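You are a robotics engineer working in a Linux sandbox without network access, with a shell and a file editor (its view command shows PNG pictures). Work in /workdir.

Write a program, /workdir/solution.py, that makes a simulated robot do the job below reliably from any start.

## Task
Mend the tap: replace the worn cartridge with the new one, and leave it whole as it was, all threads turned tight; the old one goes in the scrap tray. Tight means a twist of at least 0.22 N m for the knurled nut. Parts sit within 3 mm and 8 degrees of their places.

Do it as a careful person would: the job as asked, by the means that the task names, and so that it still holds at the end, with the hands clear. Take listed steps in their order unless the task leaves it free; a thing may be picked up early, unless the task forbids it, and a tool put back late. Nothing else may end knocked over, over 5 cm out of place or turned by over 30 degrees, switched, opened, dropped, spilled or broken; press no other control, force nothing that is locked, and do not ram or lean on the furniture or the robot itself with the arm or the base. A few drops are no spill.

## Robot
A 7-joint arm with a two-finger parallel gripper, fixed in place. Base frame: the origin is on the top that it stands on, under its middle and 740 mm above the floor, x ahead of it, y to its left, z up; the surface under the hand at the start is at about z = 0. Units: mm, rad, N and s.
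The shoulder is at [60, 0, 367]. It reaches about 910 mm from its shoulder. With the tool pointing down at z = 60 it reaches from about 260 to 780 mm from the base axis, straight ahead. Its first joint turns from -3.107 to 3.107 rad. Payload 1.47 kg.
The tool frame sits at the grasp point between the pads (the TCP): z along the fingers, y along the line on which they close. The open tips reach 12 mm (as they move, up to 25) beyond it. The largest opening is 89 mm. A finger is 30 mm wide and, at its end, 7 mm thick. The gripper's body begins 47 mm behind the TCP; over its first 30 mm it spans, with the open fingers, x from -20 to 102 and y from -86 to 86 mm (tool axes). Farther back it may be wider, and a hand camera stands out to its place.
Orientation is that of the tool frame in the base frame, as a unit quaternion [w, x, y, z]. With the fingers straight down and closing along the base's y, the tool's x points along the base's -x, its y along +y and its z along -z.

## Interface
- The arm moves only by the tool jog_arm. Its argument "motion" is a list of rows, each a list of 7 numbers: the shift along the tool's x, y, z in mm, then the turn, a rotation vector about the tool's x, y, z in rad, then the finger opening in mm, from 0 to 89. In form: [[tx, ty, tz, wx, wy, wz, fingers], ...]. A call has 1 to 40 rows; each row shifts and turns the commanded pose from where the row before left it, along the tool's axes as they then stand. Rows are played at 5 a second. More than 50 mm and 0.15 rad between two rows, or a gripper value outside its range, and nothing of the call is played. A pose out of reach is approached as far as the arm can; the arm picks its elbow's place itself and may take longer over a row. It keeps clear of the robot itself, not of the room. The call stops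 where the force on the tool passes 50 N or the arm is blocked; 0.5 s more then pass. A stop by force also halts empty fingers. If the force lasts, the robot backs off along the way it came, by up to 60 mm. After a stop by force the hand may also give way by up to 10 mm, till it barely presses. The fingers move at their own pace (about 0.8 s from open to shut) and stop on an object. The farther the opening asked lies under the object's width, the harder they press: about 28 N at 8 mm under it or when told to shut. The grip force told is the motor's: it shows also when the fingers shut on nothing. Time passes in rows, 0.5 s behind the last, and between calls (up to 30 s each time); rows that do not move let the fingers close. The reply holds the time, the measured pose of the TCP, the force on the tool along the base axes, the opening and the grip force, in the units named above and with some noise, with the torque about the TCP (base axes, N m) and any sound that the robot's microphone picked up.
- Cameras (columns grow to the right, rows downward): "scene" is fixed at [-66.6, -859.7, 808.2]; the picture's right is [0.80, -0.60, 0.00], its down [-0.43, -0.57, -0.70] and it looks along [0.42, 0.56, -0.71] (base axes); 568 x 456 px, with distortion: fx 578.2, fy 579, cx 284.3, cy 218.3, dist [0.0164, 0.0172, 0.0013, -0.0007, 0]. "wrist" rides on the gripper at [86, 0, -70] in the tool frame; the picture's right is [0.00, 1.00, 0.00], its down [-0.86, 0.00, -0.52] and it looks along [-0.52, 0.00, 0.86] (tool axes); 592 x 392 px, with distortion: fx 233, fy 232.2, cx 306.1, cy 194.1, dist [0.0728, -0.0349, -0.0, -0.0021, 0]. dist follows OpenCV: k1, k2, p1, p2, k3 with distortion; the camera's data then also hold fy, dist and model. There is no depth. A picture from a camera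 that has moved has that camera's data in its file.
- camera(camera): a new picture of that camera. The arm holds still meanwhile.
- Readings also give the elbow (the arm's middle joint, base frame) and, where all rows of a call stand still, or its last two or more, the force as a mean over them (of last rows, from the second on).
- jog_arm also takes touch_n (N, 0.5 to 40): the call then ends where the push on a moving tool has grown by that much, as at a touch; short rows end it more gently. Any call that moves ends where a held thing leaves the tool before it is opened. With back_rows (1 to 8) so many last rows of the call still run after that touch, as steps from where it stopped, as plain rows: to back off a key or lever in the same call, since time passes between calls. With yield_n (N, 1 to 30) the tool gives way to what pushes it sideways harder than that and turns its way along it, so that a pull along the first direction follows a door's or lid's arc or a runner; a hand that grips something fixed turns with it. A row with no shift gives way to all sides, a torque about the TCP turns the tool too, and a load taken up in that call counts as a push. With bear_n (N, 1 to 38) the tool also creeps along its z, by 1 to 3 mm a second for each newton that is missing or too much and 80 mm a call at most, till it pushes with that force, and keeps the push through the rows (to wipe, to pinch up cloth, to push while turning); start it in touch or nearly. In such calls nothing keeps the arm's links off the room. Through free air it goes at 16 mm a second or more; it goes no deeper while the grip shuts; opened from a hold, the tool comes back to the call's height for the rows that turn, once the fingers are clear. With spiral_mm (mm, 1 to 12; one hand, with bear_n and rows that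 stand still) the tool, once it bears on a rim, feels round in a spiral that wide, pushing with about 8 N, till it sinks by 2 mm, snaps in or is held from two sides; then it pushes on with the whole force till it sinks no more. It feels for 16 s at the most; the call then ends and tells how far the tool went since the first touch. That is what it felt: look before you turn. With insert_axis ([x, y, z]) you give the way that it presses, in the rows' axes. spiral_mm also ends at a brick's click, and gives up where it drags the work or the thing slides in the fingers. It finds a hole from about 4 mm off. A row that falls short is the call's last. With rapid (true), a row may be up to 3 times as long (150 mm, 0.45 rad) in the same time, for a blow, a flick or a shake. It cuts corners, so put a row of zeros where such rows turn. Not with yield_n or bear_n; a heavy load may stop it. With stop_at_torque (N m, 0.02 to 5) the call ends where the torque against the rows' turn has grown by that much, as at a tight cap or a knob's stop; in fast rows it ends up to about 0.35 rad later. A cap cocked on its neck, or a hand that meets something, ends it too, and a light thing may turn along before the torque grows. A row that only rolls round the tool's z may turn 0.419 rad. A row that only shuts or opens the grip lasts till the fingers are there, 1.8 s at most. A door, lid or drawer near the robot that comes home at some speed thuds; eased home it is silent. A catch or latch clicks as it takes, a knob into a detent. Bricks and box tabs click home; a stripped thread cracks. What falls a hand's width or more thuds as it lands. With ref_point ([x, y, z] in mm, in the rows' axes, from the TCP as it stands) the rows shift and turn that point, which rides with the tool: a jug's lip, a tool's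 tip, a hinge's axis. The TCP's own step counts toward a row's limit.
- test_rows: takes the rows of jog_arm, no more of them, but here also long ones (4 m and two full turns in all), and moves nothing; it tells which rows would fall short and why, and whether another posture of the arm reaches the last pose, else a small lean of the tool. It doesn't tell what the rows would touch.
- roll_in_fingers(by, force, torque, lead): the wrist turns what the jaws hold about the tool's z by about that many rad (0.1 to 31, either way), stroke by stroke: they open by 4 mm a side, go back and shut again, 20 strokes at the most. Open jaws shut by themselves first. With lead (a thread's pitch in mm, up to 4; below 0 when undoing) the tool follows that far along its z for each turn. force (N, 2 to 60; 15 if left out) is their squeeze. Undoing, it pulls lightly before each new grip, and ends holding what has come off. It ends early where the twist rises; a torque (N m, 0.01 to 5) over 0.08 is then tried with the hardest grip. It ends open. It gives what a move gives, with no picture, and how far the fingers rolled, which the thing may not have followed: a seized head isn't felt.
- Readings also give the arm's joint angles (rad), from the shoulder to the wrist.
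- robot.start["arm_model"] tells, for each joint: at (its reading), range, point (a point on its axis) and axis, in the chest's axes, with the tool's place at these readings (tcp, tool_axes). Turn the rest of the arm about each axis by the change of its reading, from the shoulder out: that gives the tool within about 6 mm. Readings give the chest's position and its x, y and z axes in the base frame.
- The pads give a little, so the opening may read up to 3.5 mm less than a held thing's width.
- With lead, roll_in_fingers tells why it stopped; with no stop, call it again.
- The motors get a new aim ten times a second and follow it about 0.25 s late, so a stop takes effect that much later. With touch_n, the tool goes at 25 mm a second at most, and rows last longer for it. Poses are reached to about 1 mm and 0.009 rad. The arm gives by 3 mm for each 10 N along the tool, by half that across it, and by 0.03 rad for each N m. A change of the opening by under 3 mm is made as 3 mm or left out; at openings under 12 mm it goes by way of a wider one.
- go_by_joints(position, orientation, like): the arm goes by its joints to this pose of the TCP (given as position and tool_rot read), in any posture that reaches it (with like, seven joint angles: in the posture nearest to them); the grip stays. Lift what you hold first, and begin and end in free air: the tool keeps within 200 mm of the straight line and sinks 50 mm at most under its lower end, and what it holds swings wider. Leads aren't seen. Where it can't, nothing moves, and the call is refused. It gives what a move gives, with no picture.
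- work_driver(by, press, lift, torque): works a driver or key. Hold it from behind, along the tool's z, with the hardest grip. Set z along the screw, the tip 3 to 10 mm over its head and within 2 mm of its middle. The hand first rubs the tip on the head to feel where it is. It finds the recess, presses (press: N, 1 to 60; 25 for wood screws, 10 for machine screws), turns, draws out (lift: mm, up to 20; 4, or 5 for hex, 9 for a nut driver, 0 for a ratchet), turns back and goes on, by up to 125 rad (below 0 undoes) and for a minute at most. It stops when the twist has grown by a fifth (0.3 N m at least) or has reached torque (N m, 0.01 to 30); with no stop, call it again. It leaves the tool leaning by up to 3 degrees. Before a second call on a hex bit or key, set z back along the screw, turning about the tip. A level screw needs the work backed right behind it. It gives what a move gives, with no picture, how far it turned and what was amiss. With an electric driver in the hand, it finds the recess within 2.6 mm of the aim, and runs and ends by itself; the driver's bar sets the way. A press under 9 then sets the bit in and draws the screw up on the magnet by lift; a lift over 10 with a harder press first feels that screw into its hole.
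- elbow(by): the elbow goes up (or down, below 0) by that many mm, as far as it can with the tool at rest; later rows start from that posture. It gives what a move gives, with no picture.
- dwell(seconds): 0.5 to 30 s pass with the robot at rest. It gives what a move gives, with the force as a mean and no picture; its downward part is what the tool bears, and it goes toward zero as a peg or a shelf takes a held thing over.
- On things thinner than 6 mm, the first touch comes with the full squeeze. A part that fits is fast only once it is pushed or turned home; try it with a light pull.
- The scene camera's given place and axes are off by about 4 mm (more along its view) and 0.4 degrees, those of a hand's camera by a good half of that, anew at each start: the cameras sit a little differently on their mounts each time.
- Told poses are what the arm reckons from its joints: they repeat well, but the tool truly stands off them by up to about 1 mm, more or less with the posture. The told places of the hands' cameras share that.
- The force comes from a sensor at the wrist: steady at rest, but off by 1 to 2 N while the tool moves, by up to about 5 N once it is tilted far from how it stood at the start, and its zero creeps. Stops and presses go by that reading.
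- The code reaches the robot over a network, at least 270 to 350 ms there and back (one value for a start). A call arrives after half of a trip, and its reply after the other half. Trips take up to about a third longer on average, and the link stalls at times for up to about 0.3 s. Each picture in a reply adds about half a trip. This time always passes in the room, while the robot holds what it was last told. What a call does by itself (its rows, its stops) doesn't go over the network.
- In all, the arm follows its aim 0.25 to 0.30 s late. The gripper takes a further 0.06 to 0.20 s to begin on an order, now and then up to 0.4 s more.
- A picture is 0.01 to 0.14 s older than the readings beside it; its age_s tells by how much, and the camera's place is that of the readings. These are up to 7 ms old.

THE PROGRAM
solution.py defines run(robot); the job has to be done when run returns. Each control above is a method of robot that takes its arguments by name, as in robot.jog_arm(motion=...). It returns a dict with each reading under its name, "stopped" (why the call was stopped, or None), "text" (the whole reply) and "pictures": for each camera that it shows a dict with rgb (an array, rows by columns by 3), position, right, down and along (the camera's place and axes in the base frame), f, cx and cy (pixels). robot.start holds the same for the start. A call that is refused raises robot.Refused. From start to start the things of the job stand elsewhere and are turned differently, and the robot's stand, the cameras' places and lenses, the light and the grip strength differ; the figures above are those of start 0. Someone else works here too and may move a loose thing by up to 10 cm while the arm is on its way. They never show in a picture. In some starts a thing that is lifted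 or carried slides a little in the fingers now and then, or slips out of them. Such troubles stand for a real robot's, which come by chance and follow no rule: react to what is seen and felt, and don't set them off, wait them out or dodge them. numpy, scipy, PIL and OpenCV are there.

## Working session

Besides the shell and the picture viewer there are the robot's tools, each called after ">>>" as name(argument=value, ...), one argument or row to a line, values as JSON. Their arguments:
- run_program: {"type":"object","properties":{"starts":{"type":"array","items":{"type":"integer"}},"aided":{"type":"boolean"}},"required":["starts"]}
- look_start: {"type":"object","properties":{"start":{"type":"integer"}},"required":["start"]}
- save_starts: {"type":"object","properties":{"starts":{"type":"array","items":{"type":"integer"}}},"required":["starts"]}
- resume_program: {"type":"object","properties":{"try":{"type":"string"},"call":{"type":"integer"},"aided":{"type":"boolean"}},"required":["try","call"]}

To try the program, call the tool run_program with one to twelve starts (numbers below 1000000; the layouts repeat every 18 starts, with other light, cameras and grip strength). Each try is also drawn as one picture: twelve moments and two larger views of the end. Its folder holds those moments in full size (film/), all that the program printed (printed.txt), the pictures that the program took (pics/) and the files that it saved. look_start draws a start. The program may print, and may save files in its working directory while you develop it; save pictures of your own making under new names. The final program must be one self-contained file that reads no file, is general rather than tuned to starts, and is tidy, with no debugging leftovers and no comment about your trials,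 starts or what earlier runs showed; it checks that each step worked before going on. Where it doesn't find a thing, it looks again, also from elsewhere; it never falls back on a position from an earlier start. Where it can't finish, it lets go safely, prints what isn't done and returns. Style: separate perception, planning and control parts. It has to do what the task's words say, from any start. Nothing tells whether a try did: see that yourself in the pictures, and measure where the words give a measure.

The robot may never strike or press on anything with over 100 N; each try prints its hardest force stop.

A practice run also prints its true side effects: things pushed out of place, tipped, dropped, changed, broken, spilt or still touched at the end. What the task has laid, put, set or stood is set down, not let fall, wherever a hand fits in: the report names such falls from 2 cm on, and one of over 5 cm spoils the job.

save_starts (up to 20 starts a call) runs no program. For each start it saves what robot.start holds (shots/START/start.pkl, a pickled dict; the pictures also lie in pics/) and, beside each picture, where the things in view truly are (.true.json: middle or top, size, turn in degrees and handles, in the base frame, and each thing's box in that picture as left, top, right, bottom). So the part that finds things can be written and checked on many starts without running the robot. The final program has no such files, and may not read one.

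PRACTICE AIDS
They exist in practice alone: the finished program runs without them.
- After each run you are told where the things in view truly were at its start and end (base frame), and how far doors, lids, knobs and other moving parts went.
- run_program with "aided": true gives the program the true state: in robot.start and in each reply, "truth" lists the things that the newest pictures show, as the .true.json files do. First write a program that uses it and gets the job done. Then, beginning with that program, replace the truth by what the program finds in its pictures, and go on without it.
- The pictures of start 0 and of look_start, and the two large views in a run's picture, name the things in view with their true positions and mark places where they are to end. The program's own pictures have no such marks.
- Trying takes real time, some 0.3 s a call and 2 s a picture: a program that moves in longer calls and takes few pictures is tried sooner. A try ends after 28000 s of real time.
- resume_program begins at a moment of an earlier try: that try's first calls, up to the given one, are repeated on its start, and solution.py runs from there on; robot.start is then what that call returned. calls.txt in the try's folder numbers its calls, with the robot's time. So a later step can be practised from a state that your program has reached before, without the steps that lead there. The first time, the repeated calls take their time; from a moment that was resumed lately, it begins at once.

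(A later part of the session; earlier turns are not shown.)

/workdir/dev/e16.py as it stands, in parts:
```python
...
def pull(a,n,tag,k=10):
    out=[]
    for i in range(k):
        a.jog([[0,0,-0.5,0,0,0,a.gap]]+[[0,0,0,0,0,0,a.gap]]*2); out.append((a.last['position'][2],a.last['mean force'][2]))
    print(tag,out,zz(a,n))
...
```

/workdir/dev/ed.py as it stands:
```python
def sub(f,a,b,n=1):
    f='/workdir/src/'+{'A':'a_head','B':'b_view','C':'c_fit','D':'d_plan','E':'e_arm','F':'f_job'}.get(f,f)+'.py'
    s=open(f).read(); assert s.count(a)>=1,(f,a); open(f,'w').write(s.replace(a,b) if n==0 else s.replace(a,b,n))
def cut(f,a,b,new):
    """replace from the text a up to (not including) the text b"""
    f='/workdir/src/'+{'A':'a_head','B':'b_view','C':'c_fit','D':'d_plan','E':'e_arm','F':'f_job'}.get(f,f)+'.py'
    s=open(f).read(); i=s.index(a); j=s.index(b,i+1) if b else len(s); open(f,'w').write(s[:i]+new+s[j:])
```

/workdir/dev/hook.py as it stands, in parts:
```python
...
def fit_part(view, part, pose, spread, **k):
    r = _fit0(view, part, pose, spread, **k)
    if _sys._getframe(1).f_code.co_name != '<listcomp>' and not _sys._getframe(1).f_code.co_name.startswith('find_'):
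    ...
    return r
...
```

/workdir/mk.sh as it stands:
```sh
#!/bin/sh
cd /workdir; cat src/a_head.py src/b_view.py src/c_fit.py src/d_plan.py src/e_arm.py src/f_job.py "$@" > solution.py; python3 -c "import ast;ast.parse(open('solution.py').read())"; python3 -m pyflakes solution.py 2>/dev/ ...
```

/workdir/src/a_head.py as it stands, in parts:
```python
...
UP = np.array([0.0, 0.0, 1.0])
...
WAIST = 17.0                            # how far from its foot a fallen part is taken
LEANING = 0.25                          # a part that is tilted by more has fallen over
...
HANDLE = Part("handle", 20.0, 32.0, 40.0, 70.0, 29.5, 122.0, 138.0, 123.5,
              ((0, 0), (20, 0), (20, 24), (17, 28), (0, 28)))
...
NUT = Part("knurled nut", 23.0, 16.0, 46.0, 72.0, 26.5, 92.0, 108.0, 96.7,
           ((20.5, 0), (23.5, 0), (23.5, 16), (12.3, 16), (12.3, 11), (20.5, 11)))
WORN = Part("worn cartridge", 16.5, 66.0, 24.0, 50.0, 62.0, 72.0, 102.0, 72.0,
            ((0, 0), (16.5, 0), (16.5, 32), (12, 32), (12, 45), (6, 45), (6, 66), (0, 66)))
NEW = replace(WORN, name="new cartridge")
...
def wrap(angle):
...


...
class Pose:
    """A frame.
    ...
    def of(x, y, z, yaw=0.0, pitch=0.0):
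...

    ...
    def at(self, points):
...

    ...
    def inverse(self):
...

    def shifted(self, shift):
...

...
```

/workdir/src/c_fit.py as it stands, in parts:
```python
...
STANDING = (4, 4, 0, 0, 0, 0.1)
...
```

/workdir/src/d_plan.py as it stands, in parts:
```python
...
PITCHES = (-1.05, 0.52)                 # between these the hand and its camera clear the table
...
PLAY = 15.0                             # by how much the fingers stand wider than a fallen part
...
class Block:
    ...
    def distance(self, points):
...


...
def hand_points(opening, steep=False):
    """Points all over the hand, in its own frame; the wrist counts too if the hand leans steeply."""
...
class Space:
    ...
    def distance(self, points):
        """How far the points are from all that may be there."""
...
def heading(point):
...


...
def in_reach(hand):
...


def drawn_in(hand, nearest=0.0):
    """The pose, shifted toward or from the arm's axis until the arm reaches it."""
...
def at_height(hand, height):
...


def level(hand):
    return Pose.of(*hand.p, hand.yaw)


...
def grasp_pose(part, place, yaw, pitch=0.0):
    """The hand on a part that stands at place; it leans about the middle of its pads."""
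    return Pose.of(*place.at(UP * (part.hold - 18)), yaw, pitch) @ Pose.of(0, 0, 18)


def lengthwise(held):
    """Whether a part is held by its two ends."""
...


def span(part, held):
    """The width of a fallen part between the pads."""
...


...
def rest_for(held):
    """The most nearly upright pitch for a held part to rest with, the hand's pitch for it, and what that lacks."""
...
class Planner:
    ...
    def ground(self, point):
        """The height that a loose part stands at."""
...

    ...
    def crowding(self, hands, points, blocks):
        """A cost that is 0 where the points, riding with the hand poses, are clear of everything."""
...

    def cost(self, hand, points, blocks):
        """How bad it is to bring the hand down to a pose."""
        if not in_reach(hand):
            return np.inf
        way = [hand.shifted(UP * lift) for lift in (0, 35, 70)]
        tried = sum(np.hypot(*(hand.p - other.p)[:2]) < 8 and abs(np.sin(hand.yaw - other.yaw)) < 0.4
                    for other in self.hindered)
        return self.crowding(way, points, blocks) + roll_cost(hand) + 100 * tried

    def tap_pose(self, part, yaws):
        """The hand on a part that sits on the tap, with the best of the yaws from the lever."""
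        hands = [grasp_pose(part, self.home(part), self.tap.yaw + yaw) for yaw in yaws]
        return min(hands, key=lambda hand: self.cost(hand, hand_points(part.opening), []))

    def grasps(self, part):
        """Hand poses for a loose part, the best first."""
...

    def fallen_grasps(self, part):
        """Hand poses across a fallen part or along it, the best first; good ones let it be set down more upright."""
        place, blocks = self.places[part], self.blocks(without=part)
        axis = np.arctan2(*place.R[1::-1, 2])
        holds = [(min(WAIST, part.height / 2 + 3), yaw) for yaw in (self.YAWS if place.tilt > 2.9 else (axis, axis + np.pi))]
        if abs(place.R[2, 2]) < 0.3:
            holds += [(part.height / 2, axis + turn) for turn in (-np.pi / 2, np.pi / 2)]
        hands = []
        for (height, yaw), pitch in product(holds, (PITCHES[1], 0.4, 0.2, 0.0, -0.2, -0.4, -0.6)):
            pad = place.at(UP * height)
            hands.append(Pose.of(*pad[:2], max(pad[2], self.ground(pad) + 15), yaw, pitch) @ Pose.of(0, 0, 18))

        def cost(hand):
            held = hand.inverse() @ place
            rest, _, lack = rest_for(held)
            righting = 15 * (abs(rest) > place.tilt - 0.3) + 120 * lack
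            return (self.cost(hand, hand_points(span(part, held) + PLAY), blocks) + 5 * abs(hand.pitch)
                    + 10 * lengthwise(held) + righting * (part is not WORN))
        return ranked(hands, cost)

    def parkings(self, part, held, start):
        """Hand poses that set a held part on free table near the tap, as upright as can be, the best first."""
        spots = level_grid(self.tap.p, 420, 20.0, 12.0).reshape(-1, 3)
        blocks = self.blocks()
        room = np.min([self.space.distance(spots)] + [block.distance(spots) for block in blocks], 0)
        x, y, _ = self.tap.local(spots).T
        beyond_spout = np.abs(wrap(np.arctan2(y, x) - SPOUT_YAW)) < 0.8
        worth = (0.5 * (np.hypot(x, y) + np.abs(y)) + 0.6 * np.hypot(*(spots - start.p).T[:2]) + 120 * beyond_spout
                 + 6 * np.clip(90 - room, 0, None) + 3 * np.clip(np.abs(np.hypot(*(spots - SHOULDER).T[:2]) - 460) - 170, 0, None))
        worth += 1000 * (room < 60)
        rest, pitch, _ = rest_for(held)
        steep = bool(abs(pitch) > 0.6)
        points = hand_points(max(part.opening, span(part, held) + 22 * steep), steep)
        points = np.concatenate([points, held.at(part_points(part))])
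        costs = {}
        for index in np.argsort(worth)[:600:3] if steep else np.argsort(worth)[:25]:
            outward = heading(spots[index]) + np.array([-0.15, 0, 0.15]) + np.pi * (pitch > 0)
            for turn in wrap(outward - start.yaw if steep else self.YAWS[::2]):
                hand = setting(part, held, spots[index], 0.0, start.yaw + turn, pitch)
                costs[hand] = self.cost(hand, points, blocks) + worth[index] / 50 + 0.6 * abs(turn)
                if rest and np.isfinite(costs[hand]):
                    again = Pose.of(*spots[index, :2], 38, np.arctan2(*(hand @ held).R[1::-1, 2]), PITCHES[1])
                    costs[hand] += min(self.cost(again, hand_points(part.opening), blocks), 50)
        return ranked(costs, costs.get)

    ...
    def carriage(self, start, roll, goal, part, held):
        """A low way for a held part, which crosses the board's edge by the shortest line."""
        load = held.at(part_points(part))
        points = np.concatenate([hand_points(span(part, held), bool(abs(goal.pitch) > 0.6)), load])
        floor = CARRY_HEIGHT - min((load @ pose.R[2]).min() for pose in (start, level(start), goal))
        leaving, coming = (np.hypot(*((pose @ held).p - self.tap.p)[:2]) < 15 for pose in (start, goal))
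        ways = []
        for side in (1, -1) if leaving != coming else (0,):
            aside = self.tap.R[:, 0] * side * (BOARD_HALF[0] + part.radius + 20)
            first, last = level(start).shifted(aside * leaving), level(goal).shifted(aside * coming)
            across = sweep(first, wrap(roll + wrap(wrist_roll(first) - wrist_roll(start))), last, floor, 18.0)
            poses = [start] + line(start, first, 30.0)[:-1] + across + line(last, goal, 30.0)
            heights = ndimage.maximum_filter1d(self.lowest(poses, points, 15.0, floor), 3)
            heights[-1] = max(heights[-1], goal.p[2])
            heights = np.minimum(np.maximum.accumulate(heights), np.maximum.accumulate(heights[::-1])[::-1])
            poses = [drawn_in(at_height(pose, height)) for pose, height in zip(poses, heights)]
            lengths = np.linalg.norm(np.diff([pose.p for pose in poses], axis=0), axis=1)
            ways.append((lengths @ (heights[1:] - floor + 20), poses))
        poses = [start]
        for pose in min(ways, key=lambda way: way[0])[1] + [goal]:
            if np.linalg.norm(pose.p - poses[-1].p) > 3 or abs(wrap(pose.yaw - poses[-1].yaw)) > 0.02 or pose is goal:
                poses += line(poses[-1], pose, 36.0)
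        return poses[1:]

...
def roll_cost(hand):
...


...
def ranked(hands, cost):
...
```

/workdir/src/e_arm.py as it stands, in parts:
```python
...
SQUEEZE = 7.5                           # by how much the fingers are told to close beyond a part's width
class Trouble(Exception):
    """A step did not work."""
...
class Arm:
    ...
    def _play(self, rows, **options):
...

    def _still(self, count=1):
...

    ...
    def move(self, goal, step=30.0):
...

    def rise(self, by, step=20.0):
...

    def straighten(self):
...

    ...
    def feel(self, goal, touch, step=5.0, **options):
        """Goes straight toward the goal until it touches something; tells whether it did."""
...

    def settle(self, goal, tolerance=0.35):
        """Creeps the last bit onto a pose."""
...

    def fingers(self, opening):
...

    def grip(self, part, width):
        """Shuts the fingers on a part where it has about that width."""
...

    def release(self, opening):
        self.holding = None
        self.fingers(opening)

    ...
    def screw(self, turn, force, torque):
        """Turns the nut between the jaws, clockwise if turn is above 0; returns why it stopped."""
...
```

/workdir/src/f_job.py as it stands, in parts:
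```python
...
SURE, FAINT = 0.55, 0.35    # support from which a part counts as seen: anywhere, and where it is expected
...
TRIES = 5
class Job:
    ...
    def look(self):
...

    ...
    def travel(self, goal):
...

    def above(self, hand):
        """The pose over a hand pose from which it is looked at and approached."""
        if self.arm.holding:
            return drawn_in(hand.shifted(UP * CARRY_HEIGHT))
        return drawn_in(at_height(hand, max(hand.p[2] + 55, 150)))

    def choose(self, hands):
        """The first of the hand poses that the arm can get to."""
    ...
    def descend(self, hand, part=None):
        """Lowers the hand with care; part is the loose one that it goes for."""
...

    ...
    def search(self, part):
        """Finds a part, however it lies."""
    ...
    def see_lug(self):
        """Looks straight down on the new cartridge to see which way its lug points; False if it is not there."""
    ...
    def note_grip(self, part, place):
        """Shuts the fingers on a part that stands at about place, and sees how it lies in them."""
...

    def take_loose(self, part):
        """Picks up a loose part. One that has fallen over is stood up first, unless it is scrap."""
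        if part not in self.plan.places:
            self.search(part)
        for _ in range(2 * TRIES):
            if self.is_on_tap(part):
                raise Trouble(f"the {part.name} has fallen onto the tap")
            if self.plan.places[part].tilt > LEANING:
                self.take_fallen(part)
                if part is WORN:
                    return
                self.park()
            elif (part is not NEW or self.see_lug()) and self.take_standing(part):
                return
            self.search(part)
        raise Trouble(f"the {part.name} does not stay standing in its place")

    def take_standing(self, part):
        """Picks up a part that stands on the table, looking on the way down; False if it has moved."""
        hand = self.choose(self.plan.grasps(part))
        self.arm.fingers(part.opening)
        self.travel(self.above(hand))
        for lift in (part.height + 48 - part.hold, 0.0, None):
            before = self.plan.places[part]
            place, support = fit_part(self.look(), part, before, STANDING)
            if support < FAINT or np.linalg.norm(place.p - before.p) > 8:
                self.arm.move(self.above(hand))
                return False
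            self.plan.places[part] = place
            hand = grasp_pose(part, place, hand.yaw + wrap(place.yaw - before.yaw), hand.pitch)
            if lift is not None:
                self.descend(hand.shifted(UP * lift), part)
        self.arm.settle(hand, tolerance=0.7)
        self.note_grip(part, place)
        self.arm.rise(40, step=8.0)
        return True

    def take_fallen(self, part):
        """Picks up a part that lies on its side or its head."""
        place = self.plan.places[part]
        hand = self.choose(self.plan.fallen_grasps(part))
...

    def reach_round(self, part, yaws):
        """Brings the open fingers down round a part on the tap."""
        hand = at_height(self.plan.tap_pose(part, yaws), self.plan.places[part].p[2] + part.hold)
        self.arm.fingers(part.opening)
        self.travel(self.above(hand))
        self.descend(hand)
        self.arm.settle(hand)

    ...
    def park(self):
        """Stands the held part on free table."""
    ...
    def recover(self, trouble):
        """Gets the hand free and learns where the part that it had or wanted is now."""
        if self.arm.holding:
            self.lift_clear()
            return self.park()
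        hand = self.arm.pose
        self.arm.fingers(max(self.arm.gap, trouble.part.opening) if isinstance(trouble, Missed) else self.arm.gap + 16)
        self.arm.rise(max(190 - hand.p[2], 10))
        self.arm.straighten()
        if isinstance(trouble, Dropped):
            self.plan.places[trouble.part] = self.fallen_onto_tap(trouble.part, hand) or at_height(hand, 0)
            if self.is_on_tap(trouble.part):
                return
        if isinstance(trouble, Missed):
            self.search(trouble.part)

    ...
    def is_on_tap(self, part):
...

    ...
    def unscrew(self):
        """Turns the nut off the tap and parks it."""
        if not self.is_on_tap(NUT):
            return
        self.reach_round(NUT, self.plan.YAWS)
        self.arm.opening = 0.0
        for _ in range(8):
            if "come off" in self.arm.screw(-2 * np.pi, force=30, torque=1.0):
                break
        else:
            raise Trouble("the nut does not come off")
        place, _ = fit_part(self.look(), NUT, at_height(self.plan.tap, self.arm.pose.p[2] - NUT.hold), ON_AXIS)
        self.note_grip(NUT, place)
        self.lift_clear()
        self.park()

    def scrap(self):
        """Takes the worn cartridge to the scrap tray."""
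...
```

View /tmp/m.png

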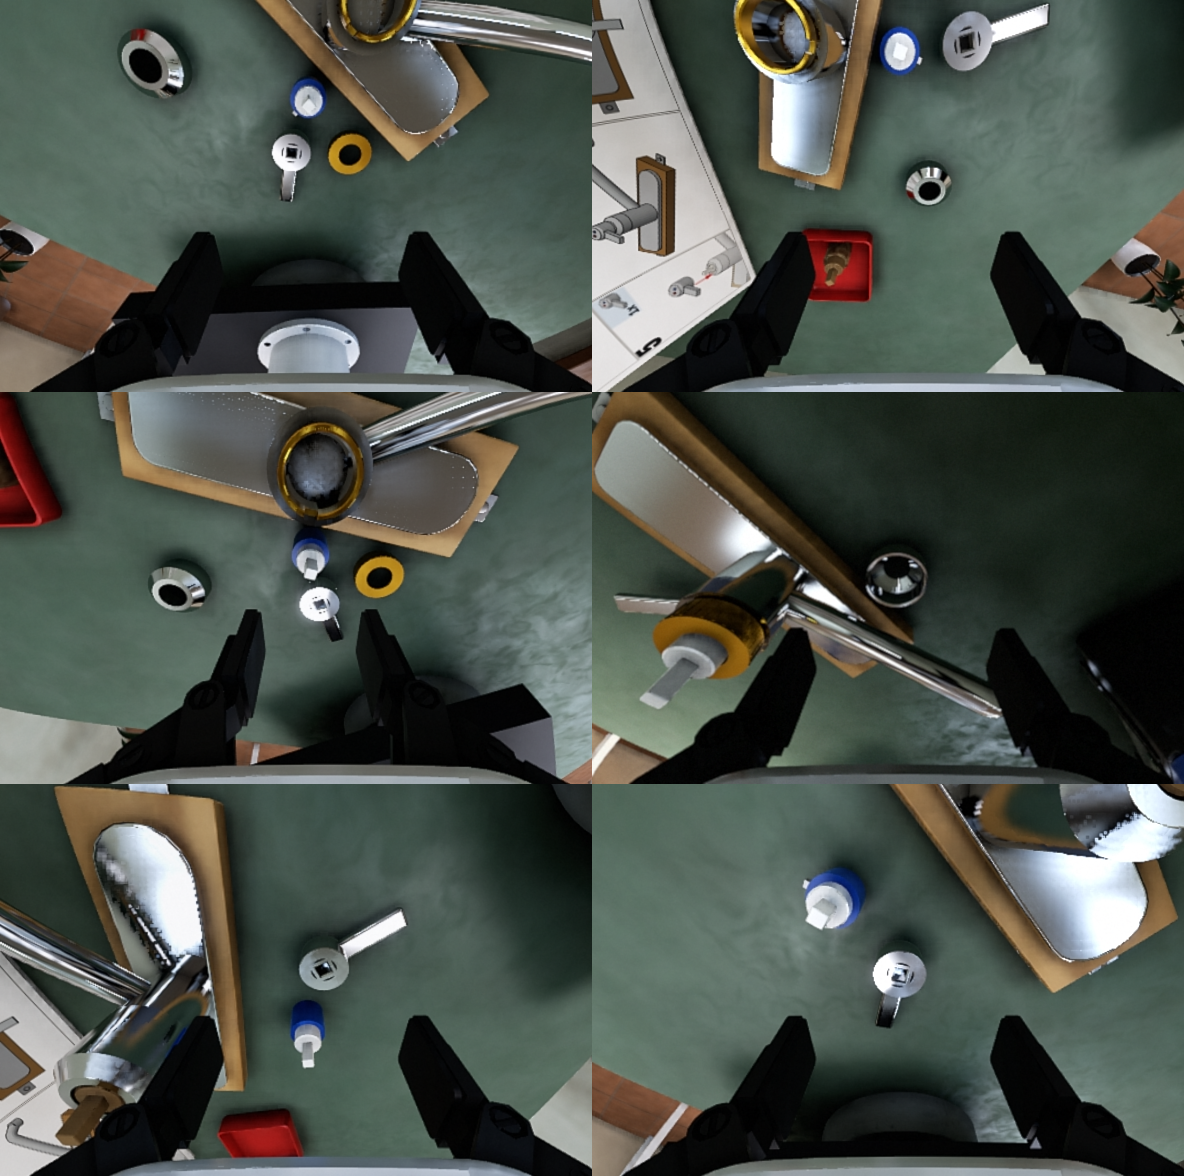

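```bash
cd /workdir; cat > /tmp/e.py <<'E'
exec(open('/workdir/dev/ed.py').read())
cut('D','    def cost(self, hand','    def tap_pose(','''    def cost(self, hand, points, blocks):
        """How bad it is to bring the hand to a pose along its own axis."""
        if not in_reach(hand):
            return np.inf
        tried = sum((abs(np.sin(hand.yaw - other.yaw)) < 0.4) + 2 * (np.trace(hand.R.T @ other.R) > 2.8)
                    for other in self.hindered if np.hypot(*(hand.p - other.p)[:2]) < 20)
        return self.crowding(way_in(hand), points, blocks) + roll_cost(hand) + 50 * tried

    def cramped(self, part):
        """Whether the hand has no room to take a standing part from above."""
        points, blocks = hand_points(part.opening), self.blocks(without=part)
        return not any(min(block.distance(pose.at(points)).min() for pose in way_in(hand) for block in blocks) > 0
                       for hand in self.grasps(part)[:5])

''')
sub('D','''def level(hand):''','''def backed(hand, by):
    return hand @ Pose.of(0, 0, by)


def way_in(hand):
    return [backed(hand, by) for by in (0, 25, 50, 75, 100)]


def is_steep(hand):
    return bool(abs(hand.pitch) > 0.58)


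def level(hand):''')
sub('D','''    return Pose.of(*place.at(UP * (part.hold - 18)), yaw, pitch) @ Pose.of(0, 0, 18)''','''    return backed(Pose.of(*place.at(UP * (part.hold - 18)), yaw, pitch), 18)''')
cut('D','    def fallen_grasps(','    def parkings(','''    def awkward_grasps(self, part):
        """Hand poses for a part that has fallen or is cramped, the best first; good ones let it be stood up."""
        place, blocks = self.places[part], self.blocks(without=part)
        axis = np.arctan2(*place.R[1::-1, 2])
        yaws = self.YAWS if np.sin(place.tilt) < LEANING else axis + np.array([0, np.pi])
        if part is HANDLE and np.sin(place.tilt) < LEANING:
            yaws = np.arctan2(*place.R[1::-1, 0]) + np.array([0, np.pi])
        holds = [(min(WAIST, part.height / 2 + 3), yaw) for yaw in yaws]
        if abs(place.R[2, 2]) < 0.3:
            holds += [(part.height / 2, axis + turn) for turn in (-np.pi / 2, np.pi / 2)]
        hands = []
        for (height, yaw), pitch in product(holds, (PITCHES[1], 0.3, 0.0, -0.3, -0.55, -0.8, -1.0)):
            pad = place.at(UP * height)
            hands.append(backed(Pose.of(*pad[:2], max(pad[2], self.ground(pad) + 15), yaw, pitch), 18))

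        def cost(hand):
            held = hand.inverse() @ place
            rest, _, lack = rest_for(held)
            righting = 15 * (abs(rest) > max(place.tilt - 0.3, 0)) + 120 * lack
            inward = is_steep(hand) * (1 - np.cos(hand.yaw - heading(hand.p)))
            return (self.cost(hand, hand_points(span(part, held) + PLAY, is_steep(hand)), blocks) + 5 * abs(hand.pitch)
                    + 10 * lengthwise(held) + 40 * inward + righting * (part is not WORN))
        return ranked(hands, cost)

''')
sub('D','''bool(abs(goal.pitch) > 0.6)''','is_steep(goal)')
sub('F','''        return drawn_in(at_height(hand, max(hand.p[2] + 55, 150)))''','''        return drawn_in(backed(hand, np.clip((150 - hand.p[2]) / np.cos(hand.pitch), 55, 130)))''')
cut('F','    def take_loose(','    def reach_round(','''    def take_loose(self, part):
        """Picks up a loose part. One that has fallen or is cramped is first stood on free table, unless it is scrap."""
        if part not in self.plan.places:
            self.search(part)
        for _ in range(TRIES + 1):
            if self.is_on_tap(part):
                raise Trouble(f"the {part.name} has fallen onto the tap")
            if self.plan.places[part].tilt > LEANING or self.plan.cramped(part):
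                self.take_awkward(part)
                if part is WORN:
                    return
                self.park()
            elif (part is not NEW or self.see_lug()) and self.take_standing(part):
                return
            self.search(part)
        raise Trouble(f"the {part.name} does not stay standing in its place")

    def take_standing(self, part):
        """Picks up a part that stands on the table, looking on the way down; False if it is not seen there."""
        hand = self.choose(self.plan.grasps(part))
        self.arm.fingers(part.opening)
        self.travel(self.above(hand))
        for stage, lift in enumerate((part.height + 48 - part.hold, 0.0, None)):
            before = self.plan.places[part]
            place, support = fit_part(self.look(), part, before, STANDING)
            if support >= FAINT and np.linalg.norm(place.p - before.p) < 8:
                self.plan.places[part] = place
                hand = grasp_pose(part, place, hand.yaw + wrap(place.yaw - before.yaw), hand.pitch)
            elif stage < 2:
                self.plan.hindered.append(hand)
                self.arm.move(self.above(hand))
                return False
            if lift is not None:
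                self.descend(backed(hand, lift), part)
        self.arm.settle(hand, tolerance=0.7)
        self.note_grip(part, self.plan.places[part])
        self.arm.move(drawn_in(backed(self.arm.pose, 40)), step=8.0)
        return True

    def take_awkward(self, part):
        """Picks up a part as it lies, from whichever side there is room."""
        place = self.plan.places[part]
        hand = self.choose(self.plan.awkward_grasps(part))
        width = span(part, hand.inverse() @ place)
        self.arm.fingers(width + PLAY)
        self.travel(self.above(hand))
        self.descend(backed(hand, 45), part)
        self.arm.settle(backed(hand, 45), tolerance=1.0)
        self.descend(hand, part)
        self.arm.settle(hand, tolerance=1.0)
        self.arm.grip(part, width)
        del self.plan.places[part]
        held = self.arm.pose.inverse() @ place
        self.held, self.gripped = held.shifted([0, -held.at(UP * part.height / 2)[1], 0]), None
        self.arm.rise(8, step=4.0)
        self.arm.move(drawn_in(backed(self.arm.pose, 45 + 70 * is_steep(hand))), step=8.0)
        self.arm.straighten()

''')
sub('F','''        hand = self.arm.pose
        self.arm.fingers(max(self.arm.gap, trouble.part.opening) if isinstance(trouble, Missed) else self.arm.gap + 16)
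        self.arm.rise(max(190 - hand.p[2], 10))
''','''        hand = self.arm.pose
        self.arm.fingers(max(self.arm.gap, trouble.part.opening) if isinstance(trouble, Missed) else self.arm.gap + 16)
        self.arm.move(self.above(hand))
        self.arm.rise(max(190 - self.arm.pose.p[2], 5))
''')
cut('F','''        self.arm.opening = 0.0
''','''        place, _ = fit_part(self.look(), NUT''','''        if self.plan.places[NUT].p[2] < NUT.rest - 2.5 or not self.arm.comes_up(NUT):
            self.arm.opening = 0.0
            if not any("come off" in self.arm.screw(-2 * np.pi, force=30, torque=1.0) for _ in range(6)):
                raise Trouble("the nut does not come off")
''')
sub('F','"""Turns the nut off the tap and parks it."""','"""Turns the nut off the tap, unless it only lies there, and parks it."""')
sub('E','''    def release(self, opening):''','''    def comes_up(self, part):
        """Tries the part between the fingers with a light pull."""
        self.fingers(part.width - SQUEEZE)
        self._play(self._still(2))
        return not self.feel(self.pose.shifted(UP * 8), touch=8, step=1.0)

    def release(self, opening):''')
E
python3 /tmp/e.py; grep -n "screw t\|unscrew t\|come off" runs/027_start10[1345]/log.txt | head; grep -c roll_in_fingers runs/027_start10*/calls.txt; grep -n "roll_in" runs/027_start101/calls.txt | cut -c1-200; ./mk.sh dev/hook.py
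```

```text
runs/027_start101/log.txt:70:  unscrew t=117
runs/027_start101/log.txt:73:    | stop: it has come off its thread and is still held [583.9 194.4 129.1] [ 0.3  0.4 -0.7] 46.4
runs/027_start103/log.txt:67:  unscrew t=114
runs/027_start103/log.txt:70:    | stop: it has come off its thread and is still held [405.7 -52.5 129. ] [0.  0.4 0. ] 46.4
runs/027_start104/log.txt:68:  unscrew t=108
runs/027_start104/log.txt:71:    | stop: it has come off its thread and is still held [441.1 -18.  127.2] [-0.3  0.6 -0.6] 46.0
runs/027_start104/log.txt:87:  unscrew t=254
runs/027_start104/log.txt:90:    | stop: it has come off its thread and is still held [442.3 -18.9 133.9] [-0.5  1.1 -0.7] 46.8
runs/027_start105/log.txt:62:  unscrew t=116
runs/027_start105/log.txt:65:    | stop: it has come off its thread and is still held [325.1 499.4 128.9] [ 0.1  0.1 -0.5] 46.8
runs/027_start101/calls.txt:8
runs/027_start102/calls.txt:7
runs/027_start103/calls.txt:8
runs/027_start104/calls.txt:11
runs/027_start105/calls.txt:8
runs/027_start106/calls.txt:3
56:56 152.1 s roll_in_fingers
57:57 186.9 s roll_in_fingers
58:58 221.5 s roll_in_fingers
59:59 239.6 s roll_in_fingers
187:187 501.7 s roll_in_fingers
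188:188 530.7 s roll_in_fingers
189:189 559.3 s roll_in_fingers
190:190 580.7 s roll_in_fingers
```

```bash
cd /workdir; ./mk.sh; wc -l solution.py
```

```text
1859 solution.py
```

>>> run_program(
  starts=[200,201,202],
)

```text
start 200: the program ran to its end; ended at 703 s after 237 calls; force stops 0; side effects: none; picture: runs/033_start200/film.png
truly, at the start (base frame, mm): new cartridge middle [366.0, 421.0, 33.0], turned -74.0 degrees; dome cover middle [442.0, 265.0, 104.0], turned -135.0 degrees; tap handle middle [423.0, 285.0, 138.0], turned -135.0 degrees; scrap top [560.0, 487.0, 4.0], turned -163.0 degrees
truly, at the end (base frame, mm): dome cover middle [442.0, 265.0, 104.0], turned -60.0 degrees; tap handle middle [422.0, 284.0, 138.0], turned -133.0 degrees; worn cartridge middle [547.0, 487.0, 37.0], turned -145.0 degrees; scrap top [560.0, 487.0, 4.0], turned -163.0 degrees; tap leaflet middle [649.0, 236.0, 133.0], turned -131.0 degrees; scrap tray middle [560.0, 487.0, 13.0], turned -163.0 degrees
Mishap: the worn cartridge slipped out of the fingers.
The tap is mended.

start 201: the program ran to its end; ended at 771 s after 260 calls; force stops 0; side effects: none; picture: runs/033_start201/film.png
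truly, at the start (base frame, mm): new cartridge middle [480.0, -446.0, 33.0], turned -35.0 degrees; dome cover middle [400.0, -325.0, 104.0], turned 180.0 degrees; tap handle middle [400.0, -298.0, 138.0], turned 180.0 degrees; scrap top [640.0, -244.0, 4.0], turned -151.0 degrees
truly, at the end (base frame, mm): dome cover middle [400.0, -325.0, 104.0], turned 150.0 degrees; tap handle middle [399.0, -298.0, 138.0], turned -179.0 degrees; worn cartridge middle [660.0, -230.0, 37.0], turned -169.0 degrees; scrap top [640.0, -244.0, 4.0], turned -151.0 degrees; scrap tray middle [640.0, -244.0, 13.0], turned -151.0 degrees; tap leaflet middle [628.0, -606.0, 133.0], turned -179.0 degrees
The tap is mended.

start 202: the program ran to its end; ended at 682 s after 233 calls; force stops 0; side effects: none; picture: runs/033_start202/film.png
truly, at the start (base frame, mm): new cartridge middle [272.0, 160.0, 33.0], turned -128.0 degrees; dome cover middle [407.0, 18.0, 104.0], turned -135.0 degrees; tap handle middle [387.0, 37.0, 138.0], turned -135.0 degrees; scrap top [496.0, 285.0, 4.0], turned -172.0 degrees; scrap tray middle [496.0, 285.0, 13.0], turned -172.0 degrees
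truly, at the end (base frame, mm): dome cover middle [407.0, 18.0, 104.0], turned -135.0 degrees; tap handle middle [387.0, 37.0, 138.0], turned -135.0 degrees; worn cartridge middle [483.0, 283.0, 37.0], turned -131.0 degrees; scrap top [496.0, 285.0, 4.0], turned -172.0 degrees; scrap tray middle [496.0, 285.0, 13.0], turned -172.0 degrees; tap leaflet middle [736.0, 105.0, 133.0], turned -123.0 degrees
truly, parts that move: tool box lid turns from 0 (shut) to 105 (open) degrees: -0 at the start, -0 to -0 on the way, -0 at the end
The tap is mended.
```

View /workdir/runs/033_start200/film.png

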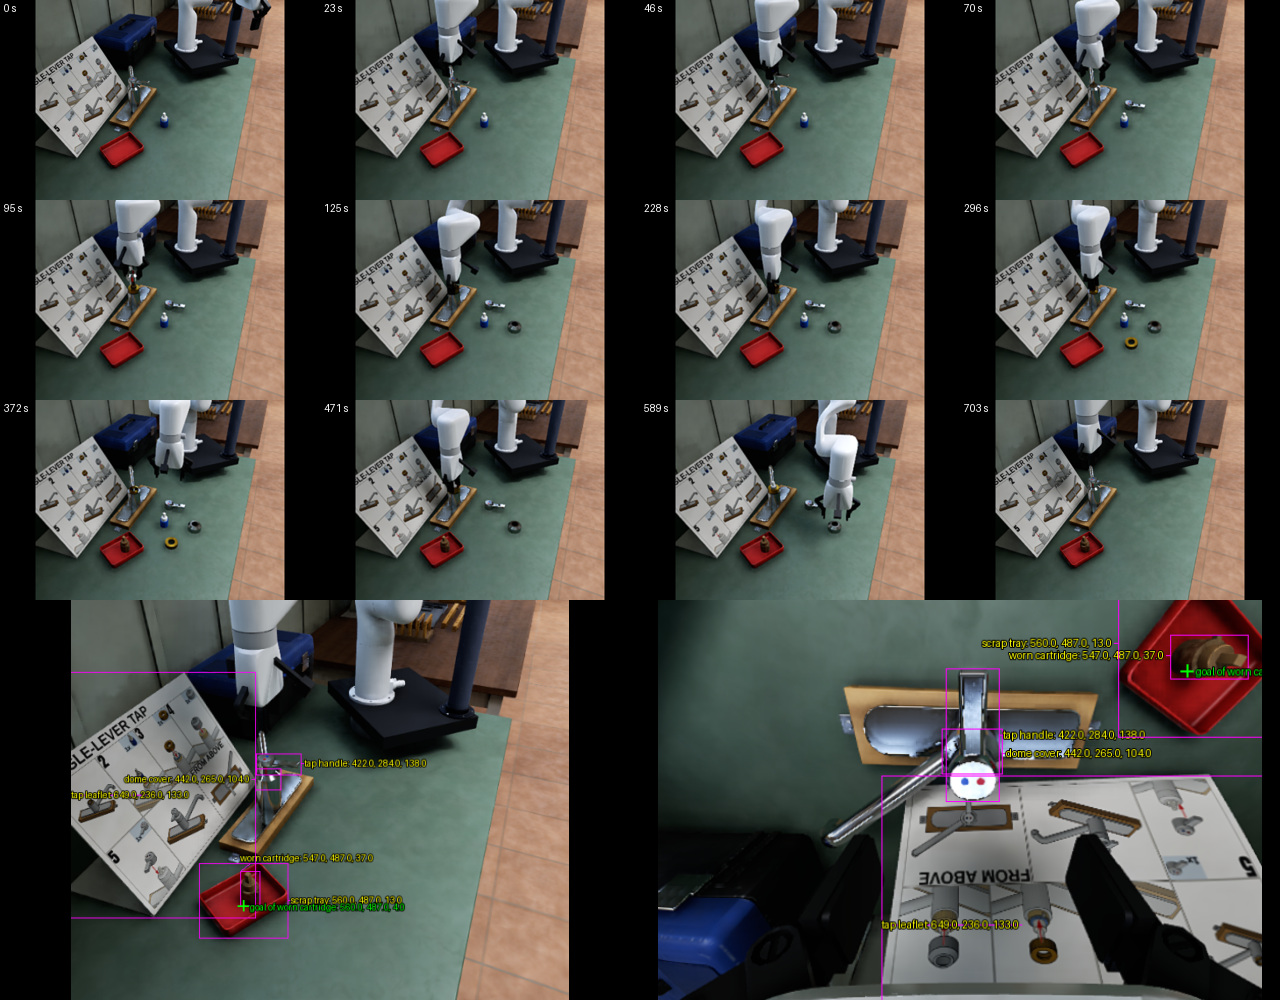

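```bash
cd /workdir; cp solution.py /workdir/dev/fallback_033.py; ./mk.sh dev/hook.py
```

```text
(no output)
```

>>> run_program(
  starts=[203,204,205,206,207,208,209,210,211,212,213,214],
  aided=true,
)

```text
start 203: the program ran to its end; ended at 739 s after 245 calls; force stops 0; side effects: none; picture: runs/034_start203/film.png
truly, at the start (base frame, mm): new cartridge middle [117.0, -524.0, 33.0], turned 123.0 degrees; dome cover middle [325.0, -500.0, 104.0], turned -90.0 degrees; tap handle middle [298.0, -500.0, 138.0], turned -90.0 degrees; scrap top [286.0, -171.0, 4.0], turned -87.0 degrees; tap leaflet middle [550.0, -388.0, 133.0], turned -74.0 degrees; scrap tray middle [286.0, -171.0, 13.0], turned -87.0 degrees
truly, at the end (base frame, mm): dome cover middle [325.0, -500.0, 104.0], turned -60.0 degrees; tap handle middle [298.0, -500.0, 138.0], turned -90.0 degrees; worn cartridge middle [286.0, -188.0, 37.0], turned -85.0 degrees; scrap top [286.0, -171.0, 4.0], turned -87.0 degrees; tap leaflet middle [550.0, -388.0, 133.0], turned -74.0 degrees; scrap tray middle [286.0, -171.0, 13.0], turned -87.0 degrees
The tap is mended.
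t 738.4 looks 55 cpu 79

start 204: the program ran to its end; ended at 1243 s after 415 calls; force stops 1, the hardest at 50 N; side effects: none; picture: runs/034_start204/film.png
truly, at the start (base frame, mm): new cartridge middle [405.0, -6.0, 33.0], turned -123.0 degrees; dome cover middle [325.0, 200.0, 104.0], turned -90.0 degrees; tap handle middle [298.0, 200.0, 138.0], turned -90.0 degrees; scrap top [290.0, 452.0, 4.0], turned -51.0 degrees; tap leaflet middle [486.0, 315.0, 133.0], turned -89.0 degrees; scrap tray middle [290.0, 452.0, 13.0], turned -51.0 degrees
truly, at the end (base frame, mm): dome cover middle [325.0, 200.0, 104.0], turned 45.0 degrees; tap handle middle [298.0, 199.0, 138.0], turned -89.0 degrees; worn cartridge middle [273.0, 451.0, 37.0], turned -84.0 degrees; scrap top [290.0, 452.0, 4.0], turned -51.0 degrees; tap leaflet middle [486.0, 315.0, 133.0], turned -89.0 degrees; scrap tray middle [290.0, 452.0, 13.0], turned -51.0 degrees
truly, parts that move: tool box lid turns from 0 (shut) to 105 (open) degrees: -0 at the start, -0 to -0 on the way, -0 at the end
Mishap: the new cartridge slipped out of the fingers.
Mishap: the new cartridge slipped out of the fingers.
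Mishap: the new cartridge slipped out of the fingers.
Mishap: the handle has tilted in the fingers.
The tap is mended.
t 1242.4 looks 102 cpu 161

start 205: the program ran to its end; ended at 814 s after 258 calls; force stops 0; side effects: none; picture: runs/034_start205/film.png
truly, at the start (base frame, mm): new cartridge middle [425.0, 54.0, 33.0], turned 172.0 degrees; dome cover middle [442.0, -18.0, 104.0], turned -135.0 degrees; tap handle middle [423.0, 2.0, 138.0], turned -135.0 degrees; scrap top [545.0, 247.0, 4.0], turned -134.0 degrees; scrap tray middle [545.0, 247.0, 13.0], turned -134.0 degrees
truly, at the end (base frame, mm): dome cover middle [442.0, -18.0, 104.0], turned 180.0 degrees; tap handle middle [420.0, -1.0, 138.0], turned -128.0 degrees; worn cartridge middle [535.0, 231.0, 37.0], turned -141.0 degrees; scrap top [545.0, 247.0, 4.0], turned -134.0 degrees; tap leaflet middle [749.0, 41.0, 133.0], turned -137.0 degrees; scrap tray middle [545.0, 247.0, 13.0], turned -134.0 degrees
The tap is mended.
t 814.3 looks 70 cpu 91

start 206: the program ran to its end; ended at 727 s after 230 calls; force stops 0; side effects: none; picture: runs/034_start206/film.png
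truly, at the start (base frame, mm): new cartridge middle [706.0, 92.0, 33.0], turned -73.0 degrees; dome cover middle [550.0, 275.0, 104.0], turned 0.0 degrees; tap handle middle [550.0, 248.0, 138.0], turned 0.0 degrees; scrap top [297.0, 328.0, 4.0], turned 9.0 degrees
truly, at the end (base frame, mm): dome cover middle [550.0, 275.0, 104.0], turned 30.0 degrees; tap handle middle [547.0, 248.0, 138.0], turned -6.0 degrees; worn cartridge middle [275.0, 320.0, 37.0], turned -115.0 degrees; scrap top [297.0, 328.0, 4.0], turned 9.0 degrees; tap leaflet middle [404.0, 532.0, 133.0], turned 2.0 degrees; scrap tray middle [297.0, 328.0, 13.0], turned 9.0 degrees
The tap is mended.
t 726.5 looks 57 cpu 85

start 207: the program ran to its end; ended at 775 s after 264 calls; force stops 5, the hardest at 76 N; side effects: none; picture: runs/034_start207/film.png
truly, at the start (base frame, mm): new cartridge middle [377.0, -91.0, 33.0], turned -75.0 degrees; dome cover middle [301.0, -18.0, 104.0], turned -135.0 degrees; tap handle middle [281.0, 2.0, 138.0], turned -135.0 degrees; scrap top [382.0, 246.0, 4.0], turned -147.0 degrees; tap leaflet middle [636.0, 108.0, 133.0], turned -130.0 degrees
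truly, at the end (base frame, mm): new cartridge middle [300.0, -17.0, 105.0], turned -132.0 degrees; knurled nut middle [202.0, 303.0, 8.0], turned 59.0 degrees; dome cover middle [401.0, -177.0, 14.0], turned -75.0 degrees; tap handle middle [242.0, 161.0, 16.0], turned -135.0 degrees; worn cartridge middle [363.0, 236.0, 37.0], turned -143.0 degrees; scrap top [382.0, 246.0, 4.0], turned -147.0 degrees; scrap tray middle [382.0, 246.0, 13.0], turned -147.0 degrees
truly, parts that move: tool box lid turns from 0 (shut) to 105 (open) degrees: -0 at the start, -0 to -0 on the way, -0 at the end
Mishap: the arm was stopped in row 4: the force on the tool passed its limit at 55 N (the readings are from after the stop).
Mishap: the arm was stopped in row 4: the force on the tool passed its limit at 76 N (the readings are from after the stop).
Mishap: the arm was stopped in row 4: the force on the tool passed its limit at 56 N (the readings are from after the stop).
Mishap: the arm was stopped in row 4: the force on the tool passed its limit at 56 N (the readings are from after the stop).
Mishap: the arm was stopped in row 4: the force on the tool passed its limit at 66 N (the readings are from after the stop).
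Gave up tightening the nut: the arm was stopped in row 4: the force on the tool passed its limit at 66 N (the readings are from after the stop).
Not done: tightening the nut; pressing on the dome cover; pressing on the handle.
t 775.3 looks 66 cpu 120

start 208: the program ran to its end; ended at 717 s after 229 calls; force stops 0; side effects: none; picture: runs/034_start208/film.png
truly, at the start (base frame, mm): new cartridge middle [433.0, 123.0, 33.0], turned 1.0 degrees; dome cover middle [442.0, -18.0, 104.0], turned -135.0 degrees; tap handle middle [423.0, 2.0, 138.0], turned -135.0 degrees; scrap top [618.0, 232.0, 4.0], turned -154.0 degrees; tap leaflet middle [761.0, 31.0, 133.0], turned -137.0 degrees; scrap tray middle [618.0, 232.0, 13.0], turned -154.0 degrees
truly, at the end (base frame, mm): dome cover middle [442.0, -18.0, 104.0], turned -165.0 degrees; tap handle middle [423.0, 2.0, 138.0], turned -136.0 degrees; worn cartridge middle [614.0, 234.0, 37.0], turned -62.0 degrees; scrap top [618.0, 232.0, 4.0], turned -154.0 degrees; tap leaflet middle [761.0, 31.0, 133.0], turned -137.0 degrees; scrap tray middle [618.0, 232.0, 13.0], turned -154.0 degrees
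truly, parts that move: tool box lid turns from 0 (shut) to 105 (open) degrees: -0 at the start, -0 to -0 on the way, -0 at the end
The tap is mended.
t 716.5 looks 55 cpu 84

start 209: the program ran to its end; ended at 719 s after 243 calls; force stops 0; side effects: none; picture: runs/034_start209/film.png
truly, at the start (base frame, mm): new cartridge middle [578.0, -9.0, 33.0], turned 134.0 degrees; dome cover middle [583.0, 195.0, 104.0], turned -135.0 degrees; tap handle middle [564.0, 214.0, 138.0], turned -135.0 degrees; scrap top [632.0, 419.0, 4.0], turned -146.0 degrees
truly, at the end (base frame, mm): dome cover middle [583.0, 195.0, 104.0], turned -150.0 degrees; tap handle middle [564.0, 213.0, 138.0], turned -134.0 degrees; worn cartridge middle [631.0, 416.0, 37.0], turned -146.0 degrees; scrap top [632.0, 419.0, 4.0], turned -146.0 degrees; scrap tray middle [632.0, 419.0, 13.0], turned -146.0 degrees; tap leaflet middle [983.0, 259.0, 133.0], turned -144.0 degrees
truly, parts that move: tool box lid turns from 0 (shut) to 105 (open) degrees: -0 at the start, -0 to -0 on the way, -0 at the end
The tap is mended.
t 718.6 looks 62 cpu 76

start 210: the program ran to its end; ended at 764 s after 245 calls; force stops 0; side effects: none; picture: runs/034_start210/film.png
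truly, at the start (base frame, mm): new cartridge middle [153.0, -348.0, 33.0], turned 54.0 degrees; dome cover middle [200.0, -225.0, 104.0], turned 180.0 degrees; tap handle middle [200.0, -198.0, 138.0], turned 180.0 degrees; scrap top [511.0, -171.0, 4.0], turned 147.0 degrees; tool box lid middle [-250.0, -499.0, 167.0], turned to -0.0 degrees (shut 0.0, open 105.0); tool box middle [-250.0, -500.0, 62.0], turned 180.0 degrees; tap leaflet middle [437.0, -421.0, 133.0], turned -169.0 degrees
truly, at the end (base frame, mm): dome cover middle [200.0, -225.0, 104.0], turned 105.0 degrees; tap handle middle [200.0, -198.0, 138.0], turned -180.0 degrees; worn cartridge middle [513.0, -171.0, 37.0], turned -64.0 degrees; scrap top [511.0, -171.0, 4.0], turned 147.0 degrees; tap leaflet middle [437.0, -421.0, 133.0], turned -169.0 degrees; scrap tray middle [511.0, -171.0, 13.0], turned 147.0 degrees
truly, parts that move: tool box lid turns from 0 (shut) to 105 (open) degrees: -0 at the start, -0 to -0 on the way, -0 at the end
The tap is mended.
t 763.6 looks 56 cpu 84

start 211: the program ran to its end; ended at 739 s after 227 calls; force stops 0; side effects: none; picture: runs/034_start211/film.png
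truly, at the start (base frame, mm): new cartridge middle [350.0, 50.0, 33.0], turned 148.0 degrees; dome cover middle [407.0, -53.0, 104.0], turned -135.0 degrees; tap handle middle [387.0, -34.0, 138.0], turned -135.0 degrees; scrap top [557.0, 192.0, 4.0], turned -121.0 degrees; tap leaflet middle [672.0, -69.0, 133.0], turned -120.0 degrees
truly, at the end (base frame, mm): dome cover middle [407.0, -53.0, 104.0], turned 150.0 degrees; tap handle middle [387.0, -34.0, 138.0], turned -134.0 degrees; worn cartridge middle [555.0, 192.0, 37.0], turned 134.0 degrees; scrap top [557.0, 192.0, 4.0], turned -121.0 degrees; tap leaflet middle [672.0, -69.0, 133.0], turned -120.0 degrees; scrap tray middle [557.0, 192.0, 13.0], turned -121.0 degrees
The tap is mended.
t 739.1 looks 55 cpu 79

start 212: the program ran to its end; ended at 791 s after 256 calls; force stops 1, the hardest at 50 N; side effects: none; picture: runs/034_start212/film.png
truly, at the start (base frame, mm): new cartridge middle [278.0, -158.0, 33.0], turned 60.0 degrees; dome cover middle [442.0, -18.0, 104.0], turned -135.0 degrees; tap handle middle [423.0, 2.0, 138.0], turned -135.0 degrees; scrap top [680.0, 165.0, 4.0], turned -119.0 degrees
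truly, at the end (base frame, mm): dome cover middle [442.0, -18.0, 104.0], turned -164.0 degrees; tap handle middle [422.0, 1.0, 138.0], turned -132.0 degrees; worn cartridge middle [664.0, 177.0, 37.0], turned 17.0 degrees; scrap top [680.0, 165.0, 4.0], turned -119.0 degrees; tap leaflet middle [794.0, -3.0, 133.0], turned -131.0 degrees; scrap tray middle [680.0, 165.0, 13.0], turned -119.0 degrees
truly, parts that move: tool box lid turns from 0 (shut) to 105 (open) degrees: -0 at the start, -0 to -0 on the way, -0 at the end
The tap is mended.
t 790.5 looks 67 cpu 91

start 213: the program ran to its end; ended at 755 s after 246 calls; force stops 0; side effects: none; picture: runs/034_start213/film.png
truly, at the start (base frame, mm): new cartridge middle [177.0, 298.0, 33.0], turned 72.0 degrees; dome cover middle [325.0, 500.0, 104.0], turned -90.0 degrees; tap handle middle [298.0, 500.0, 138.0], turned -90.0 degrees; scrap top [219.0, 761.0, 4.0], turned -90.0 degrees
truly, at the end (base frame, mm): dome cover middle [325.0, 500.0, 104.0], turned -106.0 degrees; tap handle middle [298.0, 502.0, 138.0], turned -93.0 degrees; worn cartridge middle [224.0, 730.0, 37.0], turned -89.0 degrees; scrap top [219.0, 761.0, 4.0], turned -90.0 degrees; scrap tray middle [219.0, 761.0, 13.0], turned -90.0 degrees; tap leaflet middle [528.0, 814.0, 133.0], turned -74.0 degrees
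The tap is mended.
t 754.3 looks 63 cpu 81

start 214: the program ran to its end; ended at 953 s after 295 calls; force stops 0; side effects: none; picture: runs/034_start214/film.png
truly, at the start (base frame, mm): new cartridge middle [210.0, -112.0, 33.0], turned -170.0 degrees; dome cover middle [442.0, -18.0, 104.0], turned -135.0 degrees; tap handle middle [423.0, 2.0, 138.0], turned -135.0 degrees; scrap top [657.0, 234.0, 4.0], turned -133.0 degrees; scrap tray middle [657.0, 234.0, 13.0], turned -133.0 degrees
truly, at the end (base frame, mm): new cartridge middle [440.0, -17.0, 105.0], turned -134.0 degrees; dome cover middle [442.0, -18.0, 104.0], turned -165.0 degrees; tap handle middle [343.0, 102.0, 14.0], turned -144.0 degrees; worn cartridge middle [633.0, 209.0, 37.0], turned 3.0 degrees; scrap top [657.0, 234.0, 4.0], turned -133.0 degrees; scrap tray middle [657.0, 234.0, 13.0], turned -133.0 degrees; tap leaflet middle [728.0, -12.0, 133.0], turned -124.0 degrees
truly, parts that move: tool box lid turns from 0 (shut) to 105 (open) degrees: -0 at the start, -0 to -0 on the way, -0 at the end
Mishap: the handle slipped out of the fingers.
Mishap: the handle was not reached.
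Mishap: the handle was not reached.
Mishap: the handle was not reached.
Mishap: the handle was not reached.
Gave up pressing on the handle: the handle was not reached.
Not done: pressing on the handle.
t 952.3 looks 79 cpu 109
```

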